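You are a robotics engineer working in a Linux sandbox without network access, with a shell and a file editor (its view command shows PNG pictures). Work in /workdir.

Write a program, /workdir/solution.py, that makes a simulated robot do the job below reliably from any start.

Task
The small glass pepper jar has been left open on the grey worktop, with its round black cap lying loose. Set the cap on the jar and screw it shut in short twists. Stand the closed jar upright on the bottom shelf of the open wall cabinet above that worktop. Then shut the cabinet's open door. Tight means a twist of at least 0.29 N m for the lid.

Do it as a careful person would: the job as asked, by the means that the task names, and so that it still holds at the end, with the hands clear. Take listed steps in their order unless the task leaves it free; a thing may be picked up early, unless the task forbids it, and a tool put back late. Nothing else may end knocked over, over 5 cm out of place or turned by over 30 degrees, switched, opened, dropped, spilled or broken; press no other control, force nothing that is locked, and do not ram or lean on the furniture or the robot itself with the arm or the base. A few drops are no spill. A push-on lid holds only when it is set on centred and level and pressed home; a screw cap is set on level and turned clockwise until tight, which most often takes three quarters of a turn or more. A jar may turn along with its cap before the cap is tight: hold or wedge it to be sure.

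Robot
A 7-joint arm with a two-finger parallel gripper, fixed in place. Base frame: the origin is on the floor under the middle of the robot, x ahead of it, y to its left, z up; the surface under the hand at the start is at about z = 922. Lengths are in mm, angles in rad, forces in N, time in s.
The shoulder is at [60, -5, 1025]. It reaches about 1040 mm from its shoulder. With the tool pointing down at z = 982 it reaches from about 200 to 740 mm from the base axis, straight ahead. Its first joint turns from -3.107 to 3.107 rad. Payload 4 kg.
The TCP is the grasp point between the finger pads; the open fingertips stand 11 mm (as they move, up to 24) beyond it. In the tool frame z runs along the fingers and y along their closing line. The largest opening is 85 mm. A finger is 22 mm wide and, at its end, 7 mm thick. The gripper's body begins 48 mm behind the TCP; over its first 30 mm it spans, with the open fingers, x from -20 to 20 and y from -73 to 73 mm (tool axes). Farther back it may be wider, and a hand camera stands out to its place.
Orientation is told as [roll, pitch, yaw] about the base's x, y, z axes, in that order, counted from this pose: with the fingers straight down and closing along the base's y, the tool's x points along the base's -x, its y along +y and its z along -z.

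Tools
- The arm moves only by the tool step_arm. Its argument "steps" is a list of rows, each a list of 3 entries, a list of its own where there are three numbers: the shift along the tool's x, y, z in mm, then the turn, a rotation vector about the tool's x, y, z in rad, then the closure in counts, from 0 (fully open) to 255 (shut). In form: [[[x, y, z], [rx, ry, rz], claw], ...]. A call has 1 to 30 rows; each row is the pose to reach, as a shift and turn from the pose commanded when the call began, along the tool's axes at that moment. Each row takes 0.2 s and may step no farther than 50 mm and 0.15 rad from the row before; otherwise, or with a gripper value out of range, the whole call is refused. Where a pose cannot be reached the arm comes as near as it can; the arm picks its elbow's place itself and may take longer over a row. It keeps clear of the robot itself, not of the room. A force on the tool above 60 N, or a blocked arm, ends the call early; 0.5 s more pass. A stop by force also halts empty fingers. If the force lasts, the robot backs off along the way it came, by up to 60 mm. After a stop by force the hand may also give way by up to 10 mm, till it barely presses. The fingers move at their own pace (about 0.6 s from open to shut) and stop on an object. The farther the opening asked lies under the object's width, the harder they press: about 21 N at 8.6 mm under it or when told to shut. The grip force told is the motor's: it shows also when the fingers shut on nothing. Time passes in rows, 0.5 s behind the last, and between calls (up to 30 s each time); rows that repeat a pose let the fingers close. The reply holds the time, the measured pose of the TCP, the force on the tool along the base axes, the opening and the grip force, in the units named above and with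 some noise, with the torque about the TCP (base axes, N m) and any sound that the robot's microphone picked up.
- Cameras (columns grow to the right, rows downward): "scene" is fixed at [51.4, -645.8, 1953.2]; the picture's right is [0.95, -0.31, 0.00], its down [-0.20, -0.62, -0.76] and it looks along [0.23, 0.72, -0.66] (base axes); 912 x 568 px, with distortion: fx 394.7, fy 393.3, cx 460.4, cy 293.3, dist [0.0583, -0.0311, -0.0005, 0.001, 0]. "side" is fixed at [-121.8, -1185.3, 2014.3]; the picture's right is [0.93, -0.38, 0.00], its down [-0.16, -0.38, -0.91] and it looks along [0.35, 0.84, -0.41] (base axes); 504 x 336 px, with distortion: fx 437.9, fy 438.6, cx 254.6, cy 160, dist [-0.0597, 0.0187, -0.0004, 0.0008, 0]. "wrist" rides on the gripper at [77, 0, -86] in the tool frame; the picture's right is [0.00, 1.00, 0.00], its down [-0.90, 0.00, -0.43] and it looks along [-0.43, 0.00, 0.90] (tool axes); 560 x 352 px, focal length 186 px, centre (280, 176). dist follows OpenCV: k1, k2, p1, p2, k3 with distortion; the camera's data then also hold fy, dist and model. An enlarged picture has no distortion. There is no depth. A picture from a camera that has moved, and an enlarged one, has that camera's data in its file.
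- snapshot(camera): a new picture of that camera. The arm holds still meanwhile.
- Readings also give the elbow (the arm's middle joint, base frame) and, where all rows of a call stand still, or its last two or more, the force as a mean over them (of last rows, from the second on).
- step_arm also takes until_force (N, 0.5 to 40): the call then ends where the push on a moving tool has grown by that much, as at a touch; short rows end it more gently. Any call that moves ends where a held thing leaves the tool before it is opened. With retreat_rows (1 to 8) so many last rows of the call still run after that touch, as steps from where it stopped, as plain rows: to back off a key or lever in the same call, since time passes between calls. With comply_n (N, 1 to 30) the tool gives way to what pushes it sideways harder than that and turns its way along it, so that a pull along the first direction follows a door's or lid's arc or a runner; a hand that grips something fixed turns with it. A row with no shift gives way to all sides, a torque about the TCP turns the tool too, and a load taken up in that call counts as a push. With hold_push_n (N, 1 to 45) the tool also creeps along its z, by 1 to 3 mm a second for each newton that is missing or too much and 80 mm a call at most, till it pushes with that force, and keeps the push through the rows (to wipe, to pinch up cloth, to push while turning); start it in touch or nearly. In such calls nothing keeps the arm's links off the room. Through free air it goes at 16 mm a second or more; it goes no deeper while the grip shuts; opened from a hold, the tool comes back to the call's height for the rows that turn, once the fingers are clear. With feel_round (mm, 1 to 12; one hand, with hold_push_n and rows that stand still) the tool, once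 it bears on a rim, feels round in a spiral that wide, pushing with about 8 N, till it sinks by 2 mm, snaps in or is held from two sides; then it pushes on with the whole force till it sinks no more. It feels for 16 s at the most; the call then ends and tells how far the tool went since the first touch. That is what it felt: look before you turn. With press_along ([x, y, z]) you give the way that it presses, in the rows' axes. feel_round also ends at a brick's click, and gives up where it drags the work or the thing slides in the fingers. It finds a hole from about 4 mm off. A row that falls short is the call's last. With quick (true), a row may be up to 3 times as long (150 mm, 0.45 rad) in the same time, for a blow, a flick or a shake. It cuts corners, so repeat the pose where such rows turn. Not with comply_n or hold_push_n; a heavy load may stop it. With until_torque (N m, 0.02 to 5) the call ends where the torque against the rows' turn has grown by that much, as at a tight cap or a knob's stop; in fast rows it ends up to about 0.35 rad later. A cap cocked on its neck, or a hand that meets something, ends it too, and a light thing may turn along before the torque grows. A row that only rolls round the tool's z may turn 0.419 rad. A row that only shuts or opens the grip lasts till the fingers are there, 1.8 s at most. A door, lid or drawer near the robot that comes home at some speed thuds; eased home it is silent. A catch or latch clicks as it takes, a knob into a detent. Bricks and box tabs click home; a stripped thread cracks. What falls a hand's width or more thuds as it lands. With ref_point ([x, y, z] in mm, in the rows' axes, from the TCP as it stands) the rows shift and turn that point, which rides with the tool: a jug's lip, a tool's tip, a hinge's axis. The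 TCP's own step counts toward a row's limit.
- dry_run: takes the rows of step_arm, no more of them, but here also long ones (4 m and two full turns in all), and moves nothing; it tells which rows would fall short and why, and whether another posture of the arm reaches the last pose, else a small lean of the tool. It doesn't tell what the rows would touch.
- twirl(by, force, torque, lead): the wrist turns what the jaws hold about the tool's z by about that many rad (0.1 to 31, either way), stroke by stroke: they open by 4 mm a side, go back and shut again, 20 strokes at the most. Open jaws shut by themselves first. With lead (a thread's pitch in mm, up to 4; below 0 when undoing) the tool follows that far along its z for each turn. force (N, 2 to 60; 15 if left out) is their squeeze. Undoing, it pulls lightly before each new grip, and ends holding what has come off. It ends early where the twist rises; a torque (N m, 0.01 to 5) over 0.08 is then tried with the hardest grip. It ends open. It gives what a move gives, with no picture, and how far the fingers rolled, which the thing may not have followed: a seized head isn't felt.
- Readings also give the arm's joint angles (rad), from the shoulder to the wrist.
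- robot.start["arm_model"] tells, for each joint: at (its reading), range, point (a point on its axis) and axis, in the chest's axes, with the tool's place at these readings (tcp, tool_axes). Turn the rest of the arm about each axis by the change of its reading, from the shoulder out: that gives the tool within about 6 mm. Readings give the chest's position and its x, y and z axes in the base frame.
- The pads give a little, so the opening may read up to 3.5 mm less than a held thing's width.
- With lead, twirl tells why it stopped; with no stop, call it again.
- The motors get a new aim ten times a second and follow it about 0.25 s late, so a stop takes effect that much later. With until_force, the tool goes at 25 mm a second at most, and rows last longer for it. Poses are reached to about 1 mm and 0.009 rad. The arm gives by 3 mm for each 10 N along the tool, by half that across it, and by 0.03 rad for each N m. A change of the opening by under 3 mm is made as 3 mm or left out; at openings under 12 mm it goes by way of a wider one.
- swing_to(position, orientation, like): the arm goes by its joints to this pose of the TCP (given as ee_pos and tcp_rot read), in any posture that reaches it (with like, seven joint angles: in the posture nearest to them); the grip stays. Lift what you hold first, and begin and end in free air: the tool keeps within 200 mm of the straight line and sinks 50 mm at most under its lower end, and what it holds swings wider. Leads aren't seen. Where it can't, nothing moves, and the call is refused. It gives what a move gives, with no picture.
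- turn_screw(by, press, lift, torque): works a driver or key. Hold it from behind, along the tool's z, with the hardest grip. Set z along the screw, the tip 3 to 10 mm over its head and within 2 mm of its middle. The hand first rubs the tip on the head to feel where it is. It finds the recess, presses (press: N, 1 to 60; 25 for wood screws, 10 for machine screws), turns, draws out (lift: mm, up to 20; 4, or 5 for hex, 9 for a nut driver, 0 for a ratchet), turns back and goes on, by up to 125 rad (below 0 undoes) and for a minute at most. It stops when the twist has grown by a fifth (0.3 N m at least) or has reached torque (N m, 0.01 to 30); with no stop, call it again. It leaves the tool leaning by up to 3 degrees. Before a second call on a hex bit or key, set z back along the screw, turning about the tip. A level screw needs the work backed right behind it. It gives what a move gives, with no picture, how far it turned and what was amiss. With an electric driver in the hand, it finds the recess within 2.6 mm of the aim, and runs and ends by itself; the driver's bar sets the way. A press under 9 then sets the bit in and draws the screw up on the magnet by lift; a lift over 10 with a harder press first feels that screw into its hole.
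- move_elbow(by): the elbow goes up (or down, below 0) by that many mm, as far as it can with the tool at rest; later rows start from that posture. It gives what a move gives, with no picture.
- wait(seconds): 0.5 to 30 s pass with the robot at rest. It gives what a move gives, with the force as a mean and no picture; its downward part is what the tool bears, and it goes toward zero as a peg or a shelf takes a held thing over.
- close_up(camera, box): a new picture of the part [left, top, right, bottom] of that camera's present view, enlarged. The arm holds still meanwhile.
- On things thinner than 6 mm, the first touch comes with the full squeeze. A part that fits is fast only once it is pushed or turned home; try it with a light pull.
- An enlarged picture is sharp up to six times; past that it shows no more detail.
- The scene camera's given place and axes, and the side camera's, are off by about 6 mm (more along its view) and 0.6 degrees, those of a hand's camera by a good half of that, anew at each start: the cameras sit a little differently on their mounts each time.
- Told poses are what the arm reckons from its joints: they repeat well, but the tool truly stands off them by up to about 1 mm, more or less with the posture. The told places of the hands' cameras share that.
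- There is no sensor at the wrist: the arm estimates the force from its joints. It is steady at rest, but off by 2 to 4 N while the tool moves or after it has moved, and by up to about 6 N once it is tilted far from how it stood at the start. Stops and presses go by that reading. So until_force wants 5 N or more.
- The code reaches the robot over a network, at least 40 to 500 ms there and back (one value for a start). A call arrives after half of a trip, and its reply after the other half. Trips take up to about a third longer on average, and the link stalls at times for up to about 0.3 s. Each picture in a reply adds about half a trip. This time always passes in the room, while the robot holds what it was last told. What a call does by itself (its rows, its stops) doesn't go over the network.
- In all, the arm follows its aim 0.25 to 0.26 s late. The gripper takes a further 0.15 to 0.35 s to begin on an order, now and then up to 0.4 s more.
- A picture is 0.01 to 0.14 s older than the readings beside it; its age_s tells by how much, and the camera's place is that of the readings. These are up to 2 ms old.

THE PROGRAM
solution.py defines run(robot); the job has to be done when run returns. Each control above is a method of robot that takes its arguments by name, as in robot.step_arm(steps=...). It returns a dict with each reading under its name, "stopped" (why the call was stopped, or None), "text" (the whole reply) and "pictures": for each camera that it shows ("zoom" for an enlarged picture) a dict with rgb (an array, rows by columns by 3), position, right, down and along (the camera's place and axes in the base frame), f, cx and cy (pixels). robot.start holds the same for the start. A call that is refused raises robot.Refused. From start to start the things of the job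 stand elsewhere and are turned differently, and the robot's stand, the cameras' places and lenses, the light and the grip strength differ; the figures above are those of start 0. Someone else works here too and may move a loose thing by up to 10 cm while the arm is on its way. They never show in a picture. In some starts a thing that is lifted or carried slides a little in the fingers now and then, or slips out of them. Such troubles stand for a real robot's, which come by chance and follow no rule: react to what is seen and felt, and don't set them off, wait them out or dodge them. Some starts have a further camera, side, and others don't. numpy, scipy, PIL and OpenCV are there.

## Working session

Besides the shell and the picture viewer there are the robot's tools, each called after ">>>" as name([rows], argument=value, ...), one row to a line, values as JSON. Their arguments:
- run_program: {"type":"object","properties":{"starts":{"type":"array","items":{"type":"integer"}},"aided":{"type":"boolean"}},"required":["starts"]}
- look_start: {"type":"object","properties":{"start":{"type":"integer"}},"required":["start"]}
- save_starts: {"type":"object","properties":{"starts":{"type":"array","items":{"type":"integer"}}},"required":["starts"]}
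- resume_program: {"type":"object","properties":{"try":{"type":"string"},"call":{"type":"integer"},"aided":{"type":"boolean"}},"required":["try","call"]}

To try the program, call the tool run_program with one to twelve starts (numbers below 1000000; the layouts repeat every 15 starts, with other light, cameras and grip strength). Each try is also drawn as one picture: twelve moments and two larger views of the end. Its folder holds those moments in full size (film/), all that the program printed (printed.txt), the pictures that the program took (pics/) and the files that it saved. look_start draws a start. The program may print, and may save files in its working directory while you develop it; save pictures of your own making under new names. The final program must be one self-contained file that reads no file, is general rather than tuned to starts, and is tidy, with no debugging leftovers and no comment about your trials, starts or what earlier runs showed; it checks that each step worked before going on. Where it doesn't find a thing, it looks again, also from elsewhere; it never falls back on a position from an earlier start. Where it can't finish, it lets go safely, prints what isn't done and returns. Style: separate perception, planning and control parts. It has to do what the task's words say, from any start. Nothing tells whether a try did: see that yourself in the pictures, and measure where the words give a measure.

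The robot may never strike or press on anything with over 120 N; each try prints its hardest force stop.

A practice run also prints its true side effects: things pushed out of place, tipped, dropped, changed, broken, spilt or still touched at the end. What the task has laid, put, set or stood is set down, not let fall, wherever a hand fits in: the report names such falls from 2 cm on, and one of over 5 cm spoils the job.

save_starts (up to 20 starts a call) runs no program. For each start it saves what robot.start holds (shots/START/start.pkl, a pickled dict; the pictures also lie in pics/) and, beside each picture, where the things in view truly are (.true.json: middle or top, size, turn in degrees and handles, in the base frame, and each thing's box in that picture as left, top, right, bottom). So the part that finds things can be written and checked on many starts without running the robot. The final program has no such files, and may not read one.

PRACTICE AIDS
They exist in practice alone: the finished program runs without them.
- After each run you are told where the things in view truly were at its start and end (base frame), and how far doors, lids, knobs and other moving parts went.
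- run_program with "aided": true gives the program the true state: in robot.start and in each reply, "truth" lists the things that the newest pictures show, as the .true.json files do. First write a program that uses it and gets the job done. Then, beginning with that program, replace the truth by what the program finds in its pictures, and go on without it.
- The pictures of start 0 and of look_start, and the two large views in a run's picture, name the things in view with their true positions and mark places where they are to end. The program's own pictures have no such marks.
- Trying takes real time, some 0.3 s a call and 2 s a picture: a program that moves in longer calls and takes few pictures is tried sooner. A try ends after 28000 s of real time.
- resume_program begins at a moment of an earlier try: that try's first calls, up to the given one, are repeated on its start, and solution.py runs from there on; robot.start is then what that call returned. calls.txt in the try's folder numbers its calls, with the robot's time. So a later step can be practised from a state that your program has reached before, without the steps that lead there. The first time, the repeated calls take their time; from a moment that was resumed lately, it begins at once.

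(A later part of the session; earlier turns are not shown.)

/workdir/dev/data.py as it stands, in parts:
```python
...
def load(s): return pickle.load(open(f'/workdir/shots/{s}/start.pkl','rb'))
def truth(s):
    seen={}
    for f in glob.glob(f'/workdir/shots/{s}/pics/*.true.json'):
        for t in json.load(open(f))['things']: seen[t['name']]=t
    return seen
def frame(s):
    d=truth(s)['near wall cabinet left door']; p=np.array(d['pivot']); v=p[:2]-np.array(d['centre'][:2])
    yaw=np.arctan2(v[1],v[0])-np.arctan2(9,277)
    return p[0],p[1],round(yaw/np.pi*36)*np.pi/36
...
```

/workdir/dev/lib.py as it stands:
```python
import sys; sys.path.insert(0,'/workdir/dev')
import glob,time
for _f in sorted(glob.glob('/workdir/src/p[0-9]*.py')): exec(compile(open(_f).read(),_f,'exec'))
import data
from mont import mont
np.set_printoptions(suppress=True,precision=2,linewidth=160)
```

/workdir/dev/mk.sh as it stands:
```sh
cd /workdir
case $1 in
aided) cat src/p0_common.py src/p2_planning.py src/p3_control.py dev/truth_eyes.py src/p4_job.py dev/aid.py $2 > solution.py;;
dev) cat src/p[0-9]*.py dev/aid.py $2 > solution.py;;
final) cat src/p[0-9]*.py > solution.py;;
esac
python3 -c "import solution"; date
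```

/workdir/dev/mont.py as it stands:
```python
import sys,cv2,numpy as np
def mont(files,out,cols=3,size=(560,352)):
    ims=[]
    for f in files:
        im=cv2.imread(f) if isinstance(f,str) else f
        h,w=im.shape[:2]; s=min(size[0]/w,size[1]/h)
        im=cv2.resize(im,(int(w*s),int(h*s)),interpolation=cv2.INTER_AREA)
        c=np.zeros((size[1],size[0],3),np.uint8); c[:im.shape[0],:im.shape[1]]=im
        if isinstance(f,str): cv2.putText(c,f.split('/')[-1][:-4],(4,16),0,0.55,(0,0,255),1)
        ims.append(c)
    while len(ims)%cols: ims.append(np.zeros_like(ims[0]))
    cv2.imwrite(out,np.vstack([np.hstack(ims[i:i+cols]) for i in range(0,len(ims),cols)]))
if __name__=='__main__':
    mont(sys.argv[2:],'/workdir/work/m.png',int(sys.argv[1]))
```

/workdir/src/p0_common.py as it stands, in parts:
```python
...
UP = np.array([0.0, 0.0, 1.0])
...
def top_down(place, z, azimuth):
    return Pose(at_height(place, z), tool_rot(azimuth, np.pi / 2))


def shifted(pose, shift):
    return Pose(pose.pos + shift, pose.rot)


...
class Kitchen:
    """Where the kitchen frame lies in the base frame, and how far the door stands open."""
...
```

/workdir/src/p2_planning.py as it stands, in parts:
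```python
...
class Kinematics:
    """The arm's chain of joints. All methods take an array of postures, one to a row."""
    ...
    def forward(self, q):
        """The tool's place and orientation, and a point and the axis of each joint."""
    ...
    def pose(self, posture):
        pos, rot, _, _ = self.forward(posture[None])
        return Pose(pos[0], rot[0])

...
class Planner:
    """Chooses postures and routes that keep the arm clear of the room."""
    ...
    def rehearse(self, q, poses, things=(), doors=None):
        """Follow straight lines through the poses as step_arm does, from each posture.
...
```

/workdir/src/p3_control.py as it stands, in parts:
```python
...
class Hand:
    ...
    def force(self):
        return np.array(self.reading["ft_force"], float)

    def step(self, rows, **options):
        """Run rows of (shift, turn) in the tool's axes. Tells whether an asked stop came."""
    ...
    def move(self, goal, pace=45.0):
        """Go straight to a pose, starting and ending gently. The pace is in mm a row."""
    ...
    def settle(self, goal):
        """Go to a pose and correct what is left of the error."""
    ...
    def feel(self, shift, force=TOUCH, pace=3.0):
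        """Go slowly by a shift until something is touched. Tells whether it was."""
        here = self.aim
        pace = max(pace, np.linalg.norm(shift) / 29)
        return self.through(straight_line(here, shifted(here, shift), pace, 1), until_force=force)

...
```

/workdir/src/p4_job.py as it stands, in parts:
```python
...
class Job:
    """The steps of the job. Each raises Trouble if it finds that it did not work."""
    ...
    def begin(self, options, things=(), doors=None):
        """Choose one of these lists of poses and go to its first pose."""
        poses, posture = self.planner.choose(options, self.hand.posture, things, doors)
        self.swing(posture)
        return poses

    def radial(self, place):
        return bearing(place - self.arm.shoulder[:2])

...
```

View /workdir/runs/019_start7/film.png

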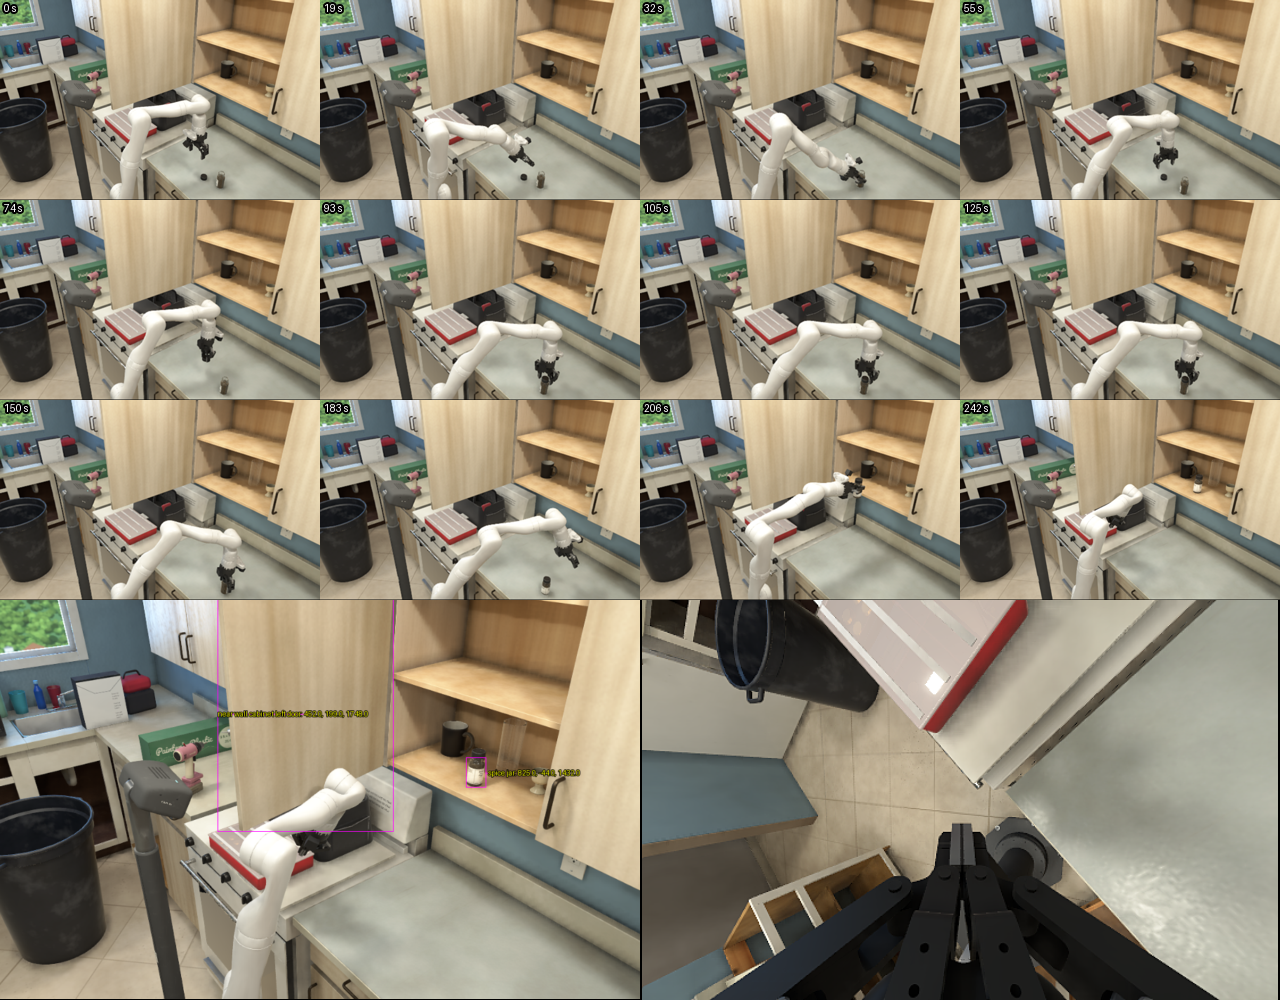

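```bash
cd /workdir; cat > dev/logs.py <<'E'
import re,numpy as np
def parse(run):
    out=[]
    for l in open(f'/workdir/runs/{run}/log.txt'):
        w=l.split(); r={'n':int(w[0]),'who':w[1],'line':l}
        m=re.search(r' q \[([^]]*)\]',l)
        if m: r['q']=np.array(m.group(1).split(),float); r['t']=float(w[3])
        m=re.search(r'want \[([^]]*)\]',l)
        if m: r['want']=np.array(m.group(1).split(),float)
        for k in 'pFM':
            m=re.search(' '+k+r' \[([^]]*)\]',l)
            if m: r[k]=np.array(m.group(1).split(','),float)
        out.append(r)
    return out
E
cat > dev/t6.py <<'E'
from lib import *; from logs import parse
for run,s in (('019_start1',1),('019_start7',7)):
    d=data.load(s); K=Kitchen(*data.frame(s)); kin=Kinematics(d); P=Planner(kin,K); prev=None
    for r in parse(run):
        if 'q' not in r: continue
        if 'want' in r:
            if r['n']>120 or np.abs(r['want']-r['q']).max()>0.1:
                f=kin.forward(np.array([r['want'],r['q']])); print(r['n'],'swing dev',np.abs(r['want']-r['q']).max().round(2),'want E',f[2][0,3].round(),'W',f[2][0,5].round(),'T',f[0][0].round(),'got E',f[2][1,3].round())
        elif prev is not None and np.abs(prev-r['q']).max()>0.35 and 'move' in r['who']:
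            e,q=P.rehearse(prev[None],[kin.pose(prev),kin.pose(r['q'])])
            if np.abs(q[0]-r['q']).max()>0.04: print(r['n'],r['who'],'pred',q[0],'got',r['q'])
        prev=r['q']
E
python3 dev/t6.py; grep twist runs/019_start1/log.txt | cut -c1-200 | sed -n '11,20p' ; grep "snapshot" runs/019_start7/log.txt | tail -9 | cut -c1-200
```

```text
2 swing dev 0.24 want E [  53.    5. 1445.] W [ 261. -231. 1452.] T [ 439. -231. 1199.] got E [  53.    2. 1445.]
12 bring_jar/move pred [ 0.28  0.39  0.77  2.09  1.47  0.2  -2.02] got [ 0.21  0.37  0.68  2.09  1.5   0.24 -2.04]
119 shelve_jar/move pred [-0.14  0.59  0.15  0.53  2.68 -0.65 -2.81] got [-0.09  0.59  0.31  0.53  2.52 -0.67 -2.76]
128 swing dev 0.04 want E [ 190.  -12. 1425.] W [ 487. -112. 1400.] T [ 746.  -89. 1233.] got E [ 190.   -8. 1425.]
129 swing dev 0.04 want E [ 264.   17. 1393.] W [ 541.  -84. 1284.] T [ 792.   57. 1171.] got E [ 260.   14. 1395.]
130 swing dev 0.06 want E [ 320.   60. 1350.] W [ 558.  -43. 1172.] T [ 843.   78. 1177.] got E [ 320.   46. 1353.]
132 swing dev 0.05 want E [ 375.  172. 1245.] W [ 556.   34. 1028.] T [ 853.  119. 1025.] got E [ 376.  161. 1252.]
133 swing dev 0.03 want E [ 326.  262. 1218.] W [ 538.  120. 1034.] T [ 832.  133. 1131.] got E [ 328.  254. 1226.]
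134 swing dev 0.03 want E [ 282.  314. 1195.] W [ 516.  145. 1070.] T [ 795.  233. 1170.] got E [ 283.  309. 1203.]
135 swing dev 0.03 want E [ 225.  369. 1143.] W [ 449.  148. 1124.] T [ 713.  264. 1235.] got E [ 224.  365. 1155.]
136 swing dev 0.01 want E [ 173.  390. 1135.] W [ 403.  179. 1103.] T [ 661.  284. 1239.] got E [ 172.  390. 1135.]
137 swing dev 0.78 want E [ 144.  411. 1065.] W [ 366.  188. 1072.] T [ 571.  291. 1279.] got E [ 181.  290. 1305.]
138 swing dev 0.4 want E [ 156.  381. 1175.] W [ 397.  215. 1059.] T [ 536.  239. 1334.] got E [ 192.  308. 1279.]
140 swing dev 2.81 want E [ 139.  396. 1143.] W [ 396.  238. 1054.] T [ 464.  308. 1348.] got E [ 165. -108. 1418.]
18 bring_jar/move pred [-0.56 -0.09 -0.1   2.12 -0.08  0.24  0.08] got [-0.71 -0.09 -0.23  2.12 -0.16  0.24  0.16]
127 shelve_jar/move pred [-1.88  0.13 -1.89  1.33  0.08  0.49  0.05] got [-1.81  0.16 -1.87  1.33  0.2   0.49 -0.04]
130 swing dev 0.01 want E [ 148. -215. 1376.] W [ 424.  -64. 1381.] T [ 587.  172. 1266.] got E [ 148. -215. 1376.]
131 swing dev 0.01 want E [ 381. -162. 1243.] W [ 468.  123. 1145.] T [ 346.  406. 1111.] got E [ 379. -161. 1247.]
132 swing dev 0.02 want E [ 446.  -53. 1183.] W [ 405.  248. 1103.] T [ 198.  367. 1301.] got E [ 443.  -57. 1191.]
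135 swing dev 1.32 want E [ 463.   75. 1119.] W [ 303.  340. 1067.] T [ 304.  310. 1376.] got E [ 131.  -57. 1436.]
76 tighten_cap/twist t 136.3 p [522.4, -304.0, 976.7] F [-6.6, 5.2, 43.3] M [-0.18, 0.06, 0.17] w 85.2 0.0 q [-0.56  0.62  0.03  1.21 -0.02  1.29  0.5 ]  
77 tighten_cap/twist t 137.1 p [524.0, -303.8, 976.9] F [-6.6, 5.1, 46.0] M [-0.16, 0.15, 0.23] w 85.2 0.1 q [-0.55  0.63  0.06  1.2  -0.04  1.3   0.39]  
78 tighten_cap/twist t 138.0 p [525.0, -304.3, 976.8] F [-5.2, 4.5, 48.8] M [-0.16, 0.05, 0.24] w 85.2 0.1 q [-0.54  0.63  0.09  1.19 -0.06  1.31  0.29]  
79 tighten_cap/twist t 138.9 p [525.7, -304.7, 976.7] F [-3.9, 4.5, 49.4] M [-0.19, 0.14, 0.32] w 85.2 0.0 q [-0.52  0.64  0.12  1.18 -0.07  1.32  0.18]  
80 tighten_cap/twist t 139.7 p [525.9, -305.5, 976.6] F [-1.9, 2.5, 53.3] M [0.11, 0.36, 0.57] w 85.2 0.0 q [-0.51  0.64  0.15  1.18 -0.09  1.32  0.07]  
81 tighten_cap/twist t 140.6 p [525.7, -305.7, 976.6] F [-1.8, 0.7, 52.7] M [0.2, 0.12, 0.47] w 85.2 0.1 q [-0.49  0.65  0.18  1.17 -0.11  1.33 -0.03]  
82 tighten_cap/twist t 141.5 p [525.6, -306.1, 976.6] F [-3.6, 2.5, 52.0] M [-0.19, 0.01, 0.46] w 85.2 0.1 q [-0.48  0.65  0.21  1.17 -0.13  1.34 -0.14]  
83 tighten_cap/twist t 142.3 p [525.7, -306.8, 976.6] F [-1.9, 0.7, 54.3] M [0.09, 0.2, 0.46] w 85.2 0.1 q [-0.46  0.65  0.24  1.18 -0.14  1.33 -0.24]  
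84 tighten_cap/twist t 143.3 p [525.5, -306.8, 976.5] F [-3.0, 0.4, 53.7] M [0.29, 0.03, 0.48] w 85.2 0.1 q [-0.45  0.65  0.27  1.18 -0.16  1.34 -0.35]  
85 tighten_cap/twist t 144.1 p [525.3, -306.8, 976.5] F [-3.3, -0.8, 54.3] M [0.22, -0.17, 0.46] w 85.2 0.0 q [-0.43  0.65  0.29  1.18 -0.18  1.34 -0.46]  
62 locate_closed/zoom/peek snapshot wrist ('spice jar', [561.0, -240.0, 972.0], 122.0, 0) ('lid', [561.0, -240.0, 1017.0], 119.0, 0) 90.0
89 locate_closed/zoom/peek snapshot wrist ('spice jar', [565.0, -243.0, 972.0], 69.0, 0) ('lid', [565.0, -244.0, 1017.0], 51.0, 0) 90.0
105 locate_closed/zoom/peek snapshot wrist ('spice jar', [567.0, -247.0, 972.0], 2.0, 0) ('lid', [567.0, -247.0, 1017.0], -16.0, 0) 90.0
113 locate_jar/zoom/peek snapshot wrist ('spice jar', [567.0, -247.0, 972.0], 2.0, 0) ('lid', [567.0, -247.0, 1017.0], -16.0, 0) 90.0
118 shelve_jar/peek snapshot wrist ('spice jar', [561.0, -240.0, 1032.0], 1.0, 0) ('lid', [561.0, -240.0, 1076.0], -16.0, 0) 90.0
120 shelve_jar/peek snapshot wrist ('spice jar', [657.0, -44.0, 1456.0], -7.0, 0) ('lid', [657.0, -44.0, 1501.0], -25.0, 0) 90.0
122 shelve_jar/peek snapshot wrist ('spice jar', [826.0, -45.0, 1456.0], -7.0, 0) ('lid', [826.0, -45.0, 1501.0], -25.0, 0) 90.0
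126 shelve_jar/peek snapshot wrist ('spice jar', [825.0, -44.0, 1432.0], -7.0, 0) ('lid', [825.0, -44.0, 1477.0], -25.0, 0) 90.0
128 shelve_jar/peek snapshot wrist ('spice jar', [825.0, -44.0, 1432.0], -7.0, 0) ('lid', [825.0, -44.0, 1477.0], -25.0, 0) 90.0
```

```bash
cd /workdir; cat > dev/x2.py <<'E'
def _run(robot):
    job=Job(robot); h=job.hand
    def tr():
        robot.snapshot(camera='wrist'); j=robot.truth['spice jar']; return np.array(j['centre'][:2]),j['yaw'],j['tilt']
    j=np.array(robot.truth['spice jar']['centre'][:2]); az=job.radial(j)
    job.begin([[top_down(j,1090,az+0.5)]])
    def tw(push,sign,n=10):
        T=[]
        for _ in range(n):
            deeper=np.clip((push-h.force[2])*0.3,-2,3) if push else 0
            up=h.pose.rot.T@np.cross(h.pose.rot[:,2],-UP)
            h.step([([0,0,deeper],0.5*up+[0,0,0.1*sign])]); T.append([h.reading['moment'][2],*h.force])
        return np.array(T)
    h.settle(top_down(j,982,az+0.5))
    for sign in (1,-1):
        T=tw(0,sign); print('idle',sign,T[:,0],T[2:].mean(0))
    h.feel(-14*UP); h.step([(np.zeros(3),np.zeros(3))]*6,hold_push_n=44); h.step([([0,0,4],np.zeros(3))])
    for sign in (1,-1,1,-1):
        T=tw(55,sign); print('load',sign,T[:,0],T[2:].mean(0),tr())
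    h.step([([0,0,-9.0*k],np.zeros(3)) for k in range(1,6)]); h.move(shifted(h.pose,80*UP))
E
bash dev/mk.sh aided dev/x2.py
```

```text
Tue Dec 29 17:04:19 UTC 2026
```

>>> run_program(starts=[7,14,15,22], aided=true)

```text
start 7: the program ran to its end; ended at 79 s after 72 calls; force stops 0; side effects: none; picture: runs/020_start7/film.png
truly, at the start (base frame, mm): spice jar middle [578.0, -199.0, 972.0], turned 141.0 degrees; near wall cabinet left door middle [448.0, 237.0, 1748.0], turned to 90.0 degrees (shut 0.0, open 100.0); lid middle [550.0, -100.0, 931.0], turned 0.0 degrees; near base cabinet drawer middle [612.0, -48.0, 772.0], slid to 0.0 (shut 0.0, open 360.0)
truly, at the end (base frame, mm): spice jar middle [584.0, -202.0, 972.0], turned 141.0 degrees; near wall cabinet left door middle [448.0, 237.0, 1748.0], turned to 90.0 degrees (shut 0.0, open 100.0); lid middle [550.0, -100.0, 931.0], turned 0.0 degrees; near base cabinet drawer middle [612.0, -48.0, 772.0], slid to 0.0 (shut 0.0, open 360.0)
truly, parts that move: near wall cabinet left door turns from 0 (shut) to 100 (open) degrees: 90 at the start, 90 to 90 on the way, 90 at the end; near base cabinet drawer slides from 0 (shut) to 360 (open) mm: 0 at the start, 0 to 0 on the way, 0 at the end
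idle 1 [ 0.1   0.15  0.19  0.07  0.05 -0.01 -0.05 -0.05 -0.04 -0.03] [ 0.02 -0.78  0.32 -0.19]
idle -1 [-0.04 -0.06 -0.04  0.13  0.12 -0.01  0.08  0.06  0.06  0.06] [ 0.06 -0.6  -0.44  0.19]
load 1 [0.08 0.18 0.27 0.25 0.25 0.28 0.19 0.09 0.17 0.15] [ 0.21 -2.36  1.25 54.34] (array([ 584., -202.]), 84.0, 0)
load -1 [-0.19 -0.15 -0.26 -0.34 -0.12 -0.21 -0.25 -0.19 -0.27 -0.32] [-0.25 -1.62  0.35 54.65] (array([ 584., -202.]), 141.0, 0)
load 1 [0.08 0.12 0.13 0.12 0.19 0.07 0.14 0.12 0.04 0.07] [ 0.11  0.36 -1.07 55.3 ] (array([ 585., -202.]), 84.0, 0)
load -1 [-0.22 -0.19 -0.28 -0.26 -0.21 -0.22 -0.27 -0.28 -0.24 -0.29] [-0.26 -2.05 -0.2  55.16] (array([ 584., -202.]), 141.0, 0)

start 14: the program ran to its end; ended at 41 s after 36 calls; force stops 0; side effects: spice jar is still touched; picture: runs/020_start14/film.png
truly, at the start (base frame, mm): spice jar middle [581.0, -282.0, 972.0], turned 179.0 degrees; near wall cabinet left door middle [448.0, 237.0, 1748.0], turned to 90.0 degrees (shut 0.0, open 100.0); lid middle [550.0, -100.0, 931.0], turned 0.0 degrees; near base cabinet drawer middle [612.0, -48.0, 772.0], slid to 0.0 (shut 0.0, open 360.0)
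truly, at the end (base frame, mm): spice jar middle [586.0, -286.0, 972.0], turned 122.0 degrees; near wall cabinet left door middle [448.0, 237.0, 1748.0], turned to 90.0 degrees (shut 0.0, open 100.0); lid middle [550.0, -100.0, 931.0], turned 0.0 degrees; near base cabinet drawer middle [612.0, -48.0, 772.0], slid to 0.0 (shut 0.0, open 360.0)
truly, parts that move: near wall cabinet left door turns from 0 (shut) to 100 (open) degrees: 90 at the start, 90 to 90 on the way, 90 at the end; near base cabinet drawer slides from 0 (shut) to 360 (open) mm: 0 at the start, 0 to 0 on the way, 0 at the end
idle 1 [ 0.04 -0.07 -0.05 -0.07 -0.05 -0.01 -0.08  0.   -0.06 -0.03] [-0.04 -0.51  0.51 -0.44]
idle -1 [-0.04 -0.1  -0.01  0.01 -0.01 -0.02 -0.03 -0.08  0.02 -0.03] [-0.02 -0.56  0.28 -0.79]
Traceback (most recent call last):
  File "solution.py", line 781, in run
    try: _run(Spy(robot))
         ~~~~^^^^^^^^^^^^
  File "solution.py", line 801, in _run
    T=tw(55,sign); print('load',sign,T[:,0],T[2:].mean(0),tr())
  File "solution.py", line 794, in tw
    h.step([([0,0,deeper],0.5*up+[0,0,0.1*sign])]); T.append([h.reading['moment'][2],*h.force])
    ~~~~~~^^^^^^^^^^^^^^^^^^^^^^^^^^^^^^^^^^^^^^^^
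  File "solution.py", line 493, in step
    raise Trouble(why)
<run_path>.Trouble: stopped in row 1: the arm was blocked (hand on something outside); the commanded pose is now the measured one

start 15: the program ran to its end; ended at 72 s after 72 calls; force stops 0; side effects: none; picture: runs/020_start15/film.png
truly, at the start (base frame, mm): spice jar middle [615.0, -54.0, 972.0], turned -155.0 degrees; near wall cabinet bottom shelf top [898.0, -308.0, 1382.0], turned -90.0 degrees; near wall cabinet left door middle [448.0, 237.0, 1748.0], turned to 90.0 degrees (shut 0.0, open 100.0); lid middle [550.0, -100.0, 931.0], turned 0.0 degrees; near base cabinet drawer middle [612.0, -48.0, 772.0], slid to 0.0 (shut 0.0, open 360.0)
truly, at the end (base frame, mm): spice jar middle [623.0, -55.0, 972.0], turned -155.0 degrees; near wall cabinet bottom shelf top [898.0, -308.0, 1382.0], turned -90.0 degrees; near wall cabinet left door middle [448.0, 237.0, 1748.0], turned to 90.0 degrees (shut 0.0, open 100.0); lid middle [550.0, -100.0, 931.0], turned 0.0 degrees; near base cabinet drawer middle [612.0, -48.0, 772.0], slid to 0.0 (shut 0.0, open 360.0)
truly, parts that move: near wall cabinet left door turns from 0 (shut) to 100 (open) degrees: 90 at the start, 90 to 90 on the way, 90 at the end; near base cabinet drawer slides from 0 (shut) to 360 (open) mm: 0 at the start, 0 to 0 on the way, 0 at the end
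idle 1 [0.05 0.11 0.08 0.02 0.06 0.11 0.11 0.1  0.11 0.14] [ 0.09  0.55 -1.06  1.15]
idle -1 [ 0.12  0.13  0.   -0.02  0.02  0.07  0.07  0.1   0.16  0.06] [ 0.06  0.34 -0.95  0.91]
load 1 [0.06 0.29 0.25 0.34 0.3  0.28 0.27 0.22 0.33 0.27] [ 0.28 -2.07 -0.2  54.4 ] (array([620., -54.]), 148.0, 0)
load -1 [-0.26 -0.28 -0.16 -0.21 -0.19 -0.02 -0.05 -0.2  -0.16 -0.09] [-0.14  0.52 -0.9  54.53] (array([623., -55.]), -155.0, 0)
load 1 [0.24 0.22 0.19 0.25 0.28 0.29 0.12 0.25 0.19 0.28] [ 0.23  1.61 -0.81 54.88] (array([622., -53.]), 149.0, 0)
load -1 [-0.09 -0.2  -0.16 -0.06 -0.12 -0.22 -0.15 -0.33 -0.2  -0.16] [-0.17  0.93 -2.26 55.39] (array([623., -55.]), -155.0, 0)

start 22: the program ran to its end; ended at 75 s after 72 calls; force stops 0; side effects: none; picture: runs/020_start22/film.png
truly, at the start (base frame, mm): spice jar middle [578.0, -199.0, 972.0], turned 141.0 degrees; near wall cabinet left door middle [448.0, 237.0, 1748.0], turned to 90.0 degrees (shut 0.0, open 100.0); lid middle [550.0, -100.0, 931.0], turned 0.0 degrees; near base cabinet drawer middle [612.0, -48.0, 772.0], slid to 0.0 (shut 0.0, open 360.0)
truly, at the end (base frame, mm): spice jar middle [584.0, -201.0, 972.0], turned 141.0 degrees; near wall cabinet left door middle [448.0, 237.0, 1748.0], turned to 90.0 degrees (shut 0.0, open 100.0); lid middle [550.0, -100.0, 931.0], turned 0.0 degrees; near base cabinet drawer middle [612.0, -48.0, 772.0], slid to 0.0 (shut 0.0, open 360.0)
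truly, parts that move: near wall cabinet left door turns from 0 (shut) to 100 (open) degrees: 90 at the start, 90 to 90 on the way, 90 at the end; near base cabinet drawer slides from 0 (shut) to 360 (open) mm: 0 at the start, 0 to 0 on the way, 0 at the end
idle 1 [0.05 0.06 0.03 0.09 0.   0.05 0.07 0.03 0.08 0.09] [ 0.06  0.   -0.41  0.16]
idle -1 [-0.05  0.02 -0.03  0.02  0.11  0.05  0.03  0.02  0.09 -0.02] [ 0.03 -0.26  0.26  0.38]
load 1 [0.31 0.23 0.25 0.24 0.22 0.24 0.19 0.25 0.29 0.27] [ 0.24 -3.01  1.15 54.15] (array([ 584., -201.]), 85.0, 0)
load -1 [-0.07 -0.12 -0.24 -0.23 -0.08 -0.07 -0.24 -0.15 -0.08 -0.02] [-0.14 -0.65  0.25 54.71] (array([ 585., -202.]), 141.0, 0)
load 1 [0.2  0.26 0.27 0.26 0.3  0.28 0.3  0.13 0.16 0.38] [ 0.26  0.05 -0.5  54.64] (array([ 585., -201.]), 84.0, 0)
load -1 [-0.27 -0.09 -0.27 -0.17 -0.07 -0.1  -0.27 -0.13 -0.07 -0.23] [-0.16 -0.85  0.47 55.12] (array([ 585., -201.]), 141.0, 0)
```

```bash
cd /workdir && ls -la . src dev runs && cat src/p0_common.py && cat dev/mk.sh
```

```text
.:
total 72
drwxr-xr-x  9 agent agent  4096 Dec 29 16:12 .
drwxr-xr-x 22 root  root   4096 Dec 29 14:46 ..
drwxr-xr-x  2 agent agent  4096 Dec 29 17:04 dev
drwxr-xr-x  2 agent agent  4096 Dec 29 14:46 pics
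drwxr-xr-x 24 agent agent  4096 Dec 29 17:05 runs
drwxr-xr-x 37 agent agent  4096 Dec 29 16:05 shots
-rw-r--r--  1 agent agent 36649 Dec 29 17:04 solution.py
drwxr-xr-x  2 agent agent  4096 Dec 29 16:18 src
drwxr-xr-x  3 agent agent  4096 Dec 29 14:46 start0
drwxr-xr-x  2 agent agent  4096 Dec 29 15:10 work

dev:
total 116
drwxr-xr-x 2 agent agent 4096 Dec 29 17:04 .
drwxr-xr-x 9 agent agent 4096 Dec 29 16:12 ..
-rw-r--r-- 1 agent agent 1799 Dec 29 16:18 aid.py
-rw-r--r-- 1 agent agent 1866 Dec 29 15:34 base.py
-rw-r--r-- 1 agent agent 1650 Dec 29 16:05 data.py
-rw-r--r-- 1 agent agent 1524 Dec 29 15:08 e1.py
-rw-r--r-- 1 agent agent  895 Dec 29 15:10 e2.py
-rw-r--r-- 1 agent agent 1106 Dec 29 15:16 e3.py
-rw-r--r-- 1 agent agent 1261 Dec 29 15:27 e4.py
-rw-r--r-- 1 agent agent 1711 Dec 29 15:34 e5.py
-rw-r--r-- 1 agent agent 1938 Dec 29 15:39 e6.py
-rw-r--r-- 1 agent agent 2021 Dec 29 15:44 e7.py
-rw-r--r-- 1 agent agent 1644 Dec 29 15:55 e8.py
-rw-r--r-- 1 agent agent  967 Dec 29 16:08 e9.py
-rw-r--r-- 1 agent agent 1461 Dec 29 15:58 kin.py
-rw-r--r-- 1 agent agent  255 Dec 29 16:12 lib.py
-rw-r--r-- 1 agent agent  549 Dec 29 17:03 logs.py
-rw-r--r-- 1 agent agent  286 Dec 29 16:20 mk.sh
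-rw-r--r-- 1 agent agent  716 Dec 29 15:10 mont.py
-rw-r--r-- 1 agent agent 1819 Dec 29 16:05 ortho.py
-rw-r--r-- 1 agent agent  646 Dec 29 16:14 t1.py
-rw-r--r-- 1 agent agent  771 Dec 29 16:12 t2.py
-rw-r--r-- 1 agent agent 1071 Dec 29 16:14 t3.py
-rw-r--r-- 1 agent agent 1450 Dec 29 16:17 t4.py
-rw-r--r-- 1 agent agent  444 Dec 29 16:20 t5.py
-rw-r--r-- 1 agent agent  833 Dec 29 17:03 t6.py
-rw-r--r-- 1 agent agent 1148 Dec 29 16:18 truth_eyes.py
-rw-r--r-- 1 agent agent 1213 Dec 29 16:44 x1.py
-rw-r--r-- 1 agent agent 1043 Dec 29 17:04 x2.py

runs:
total 96
drwxr-xr-x 24 agent agent 4096 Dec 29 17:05 .
drwxr-xr-x  9 agent agent 4096 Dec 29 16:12 ..
drwxr-xr-x  4 agent agent 4096 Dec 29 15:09 002_start0
drwxr-xr-x  4 agent agent 4096 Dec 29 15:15 003_start0
drwxr-xr-x  4 agent agent 4096 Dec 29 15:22 004_start0
drwxr-xr-x  4 agent agent 4096 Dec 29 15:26 005_start0
drwxr-xr-x  4 agent agent 4096 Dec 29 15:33 006_start0
drwxr-xr-x  4 agent agent 4096 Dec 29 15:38 007_start0
drwxr-xr-x  4 agent agent 4096 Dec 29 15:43 008_start0
drwxr-xr-x  4 agent agent 4096 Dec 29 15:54 009_start0
drwxr-xr-x  4 agent agent 4096 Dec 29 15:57 010_start0
drwxr-xr-x  4 agent agent 4096 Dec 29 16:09 012_start2
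drwxr-xr-x  4 agent agent 4096 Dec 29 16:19 013_start3
drwxr-xr-x  4 agent agent 4096 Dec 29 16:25 014_start3
drwxr-xr-x  4 agent agent 4096 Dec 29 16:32 015_start3
drwxr-xr-x  4 agent agent 4096 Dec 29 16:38 016_start3
drwxr-xr-x  4 agent agent 4096 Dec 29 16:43 017_start3
drwxr-xr-x  4 agent agent 4096 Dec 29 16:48 018_start3
drwxr-xr-x  4 agent agent 4096 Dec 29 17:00 019_start1
drwxr-xr-x  4 agent agent 4096 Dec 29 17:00 019_start7
drwxr-xr-x  4 agent agent 4096 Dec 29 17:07 020_start14
drwxr-xr-x  4 agent agent 4096 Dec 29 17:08 020_start15
drwxr-xr-x  4 agent agent 4096 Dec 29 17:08 020_start22
drwxr-xr-x  4 agent agent 4096 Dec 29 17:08 020_start7

src:
total 44
drwxr-xr-x 2 agent agent  4096 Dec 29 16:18 .
drwxr-xr-x 9 agent agent  4096 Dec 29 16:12 ..
-rw-r--r-- 1 agent agent  3604 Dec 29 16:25 p0_common.py
-rw-r--r-- 1 agent agent 17176 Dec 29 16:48 p2_planning.py
-rw-r--r-- 1 agent agent  3710 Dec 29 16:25 p3_control.py
-rw-r--r-- 1 agent agent  8169 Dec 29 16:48 p4_job.py
"""Cap the pepper jar, stand it in the wall cabinet and shut the cabinet's door.

The file has four parts: geometry, perception, planning and control. Lengths are in mm, angles
in rad. The furniture is described in a kitchen frame (origin under the hinge of the open door,
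x into the cabinet, y to the left); where that frame lies, and where the jar and the cap are,
is found in the pictures.
"""
from collections import namedtuple

import cv2
import numpy as np
from scipy import ndimage, optimize
from scipy.sparse import csr_matrix
from scipy.sparse.csgraph import dijkstra
from scipy.spatial.distance import cdist
from scipy.spatial.transform import Rotation

# ======================================================================================
# Geometry
# ======================================================================================

WORKTOP_Z = 922.0
WORKTOP_FRONT, WORKTOP_BACK, WORKTOP_LEFT, WORKTOP_RIGHT = -345.0, 290.0, 8.0, -1175.0
CABINET_Z, SHELF_Z, SHELF_FRONT = 1368.0, 1382.0, 38.0
DOOR_WIDTH, DOOR_THICKNESS, DOOR_TOP = 554.0, 18.0, 2128.0

JAR_RADIUS, JAR_HEIGHT = 21.5, 100.0
CAP_RADIUS, CAP_HEIGHT = 19.5, 18.0
CLOSED_HEIGHT = 104.0
PALM_DEPTH = 49.0

UP = np.array([0.0, 0.0, 1.0])
TOOL_AT_ZERO = np.diag([-1.0, 1.0, -1.0])

Pose = namedtuple("Pose", "pos rot")


class Trouble(Exception):
    """A step did not work."""


def turn(vector):
    return Rotation.from_rotvec(vector).as_matrix()


def turn_between(rot_a, rot_b):
    """Rotation vector from one orientation to another, in the axes of the first."""
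    return Rotation.from_matrix(rot_a.T @ rot_b).as_rotvec()


def heading(angle):
    return np.array([np.cos(angle), np.sin(angle), 0.0])


def bearing(vector):
    return float(np.arctan2(vector[1], vector[0]))


def at_height(place, z):
    return np.array([place[0], place[1], z], float)


def tool_rot(azimuth, dip):
    """Fingers toward the azimuth and dipped below level, closing sideways, camera on top."""
    ahead = heading(azimuth)
    z = np.cos(dip) * ahead - np.sin(dip) * UP
    x = np.sin(dip) * ahead + np.cos(dip) * UP
    return np.column_stack([x, np.cross(z, x), z])


def top_down(place, z, azimuth):
    return Pose(at_height(place, z), tool_rot(azimuth, np.pi / 2))


def shifted(pose, shift):
    return Pose(pose.pos + shift, pose.rot)


def between(start, goal, share):
    return Pose(start.pos + share * (goal.pos - start.pos),
                start.rot @ turn(share * turn_between(start.rot, goal.rot)))


def straight_line(start, goal, step, angle_step):
    """Evenly spaced poses after the start, up to the goal."""
    shift, spin = goal.pos - start.pos, turn_between(start.rot, goal.rot)
    count = int(max(np.linalg.norm(shift) / step, np.linalg.norm(spin) / angle_step)) + 1
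    return [between(start, goal, k / count) for k in range(1, count + 1)]


class Kitchen:
    """Where the kitchen frame lies in the base frame, and how far the door stands open."""

    def __init__(self, x, y, yaw, door=np.pi / 2):
        self.origin, self.yaw, self.door = np.array([x, y, 0.0]), yaw, door
        self.rot = turn(yaw * UP)

    def to_base(self, points):
        return np.asarray(points, float) @ self.rot.T + self.origin

    def from_base(self, points):
        return (np.asarray(points, float) - self.origin) @ self.rot


def door_points(angle, points):
    """Kitchen coordinates of points given as (from the hinge, out of the outer face, z)."""
    along = [-np.sin(angle), -np.cos(angle), 0.0]
    out = [-np.cos(angle), np.sin(angle), 0.0]
    return np.asarray(points, float) @ np.array([along, out, UP])


cd /workdir
case $1 in
aided) cat src/p0_common.py src/p2_planning.py src/p3_control.py dev/truth_eyes.py src/p4_job.py dev/aid.py $2 > solution.py;;
dev) cat src/p[0-9]*.py dev/aid.py $2 > solution.py;;
final) cat src/p[0-9]*.py > solution.py;;
esac
python3 -c "import solution"; date
```

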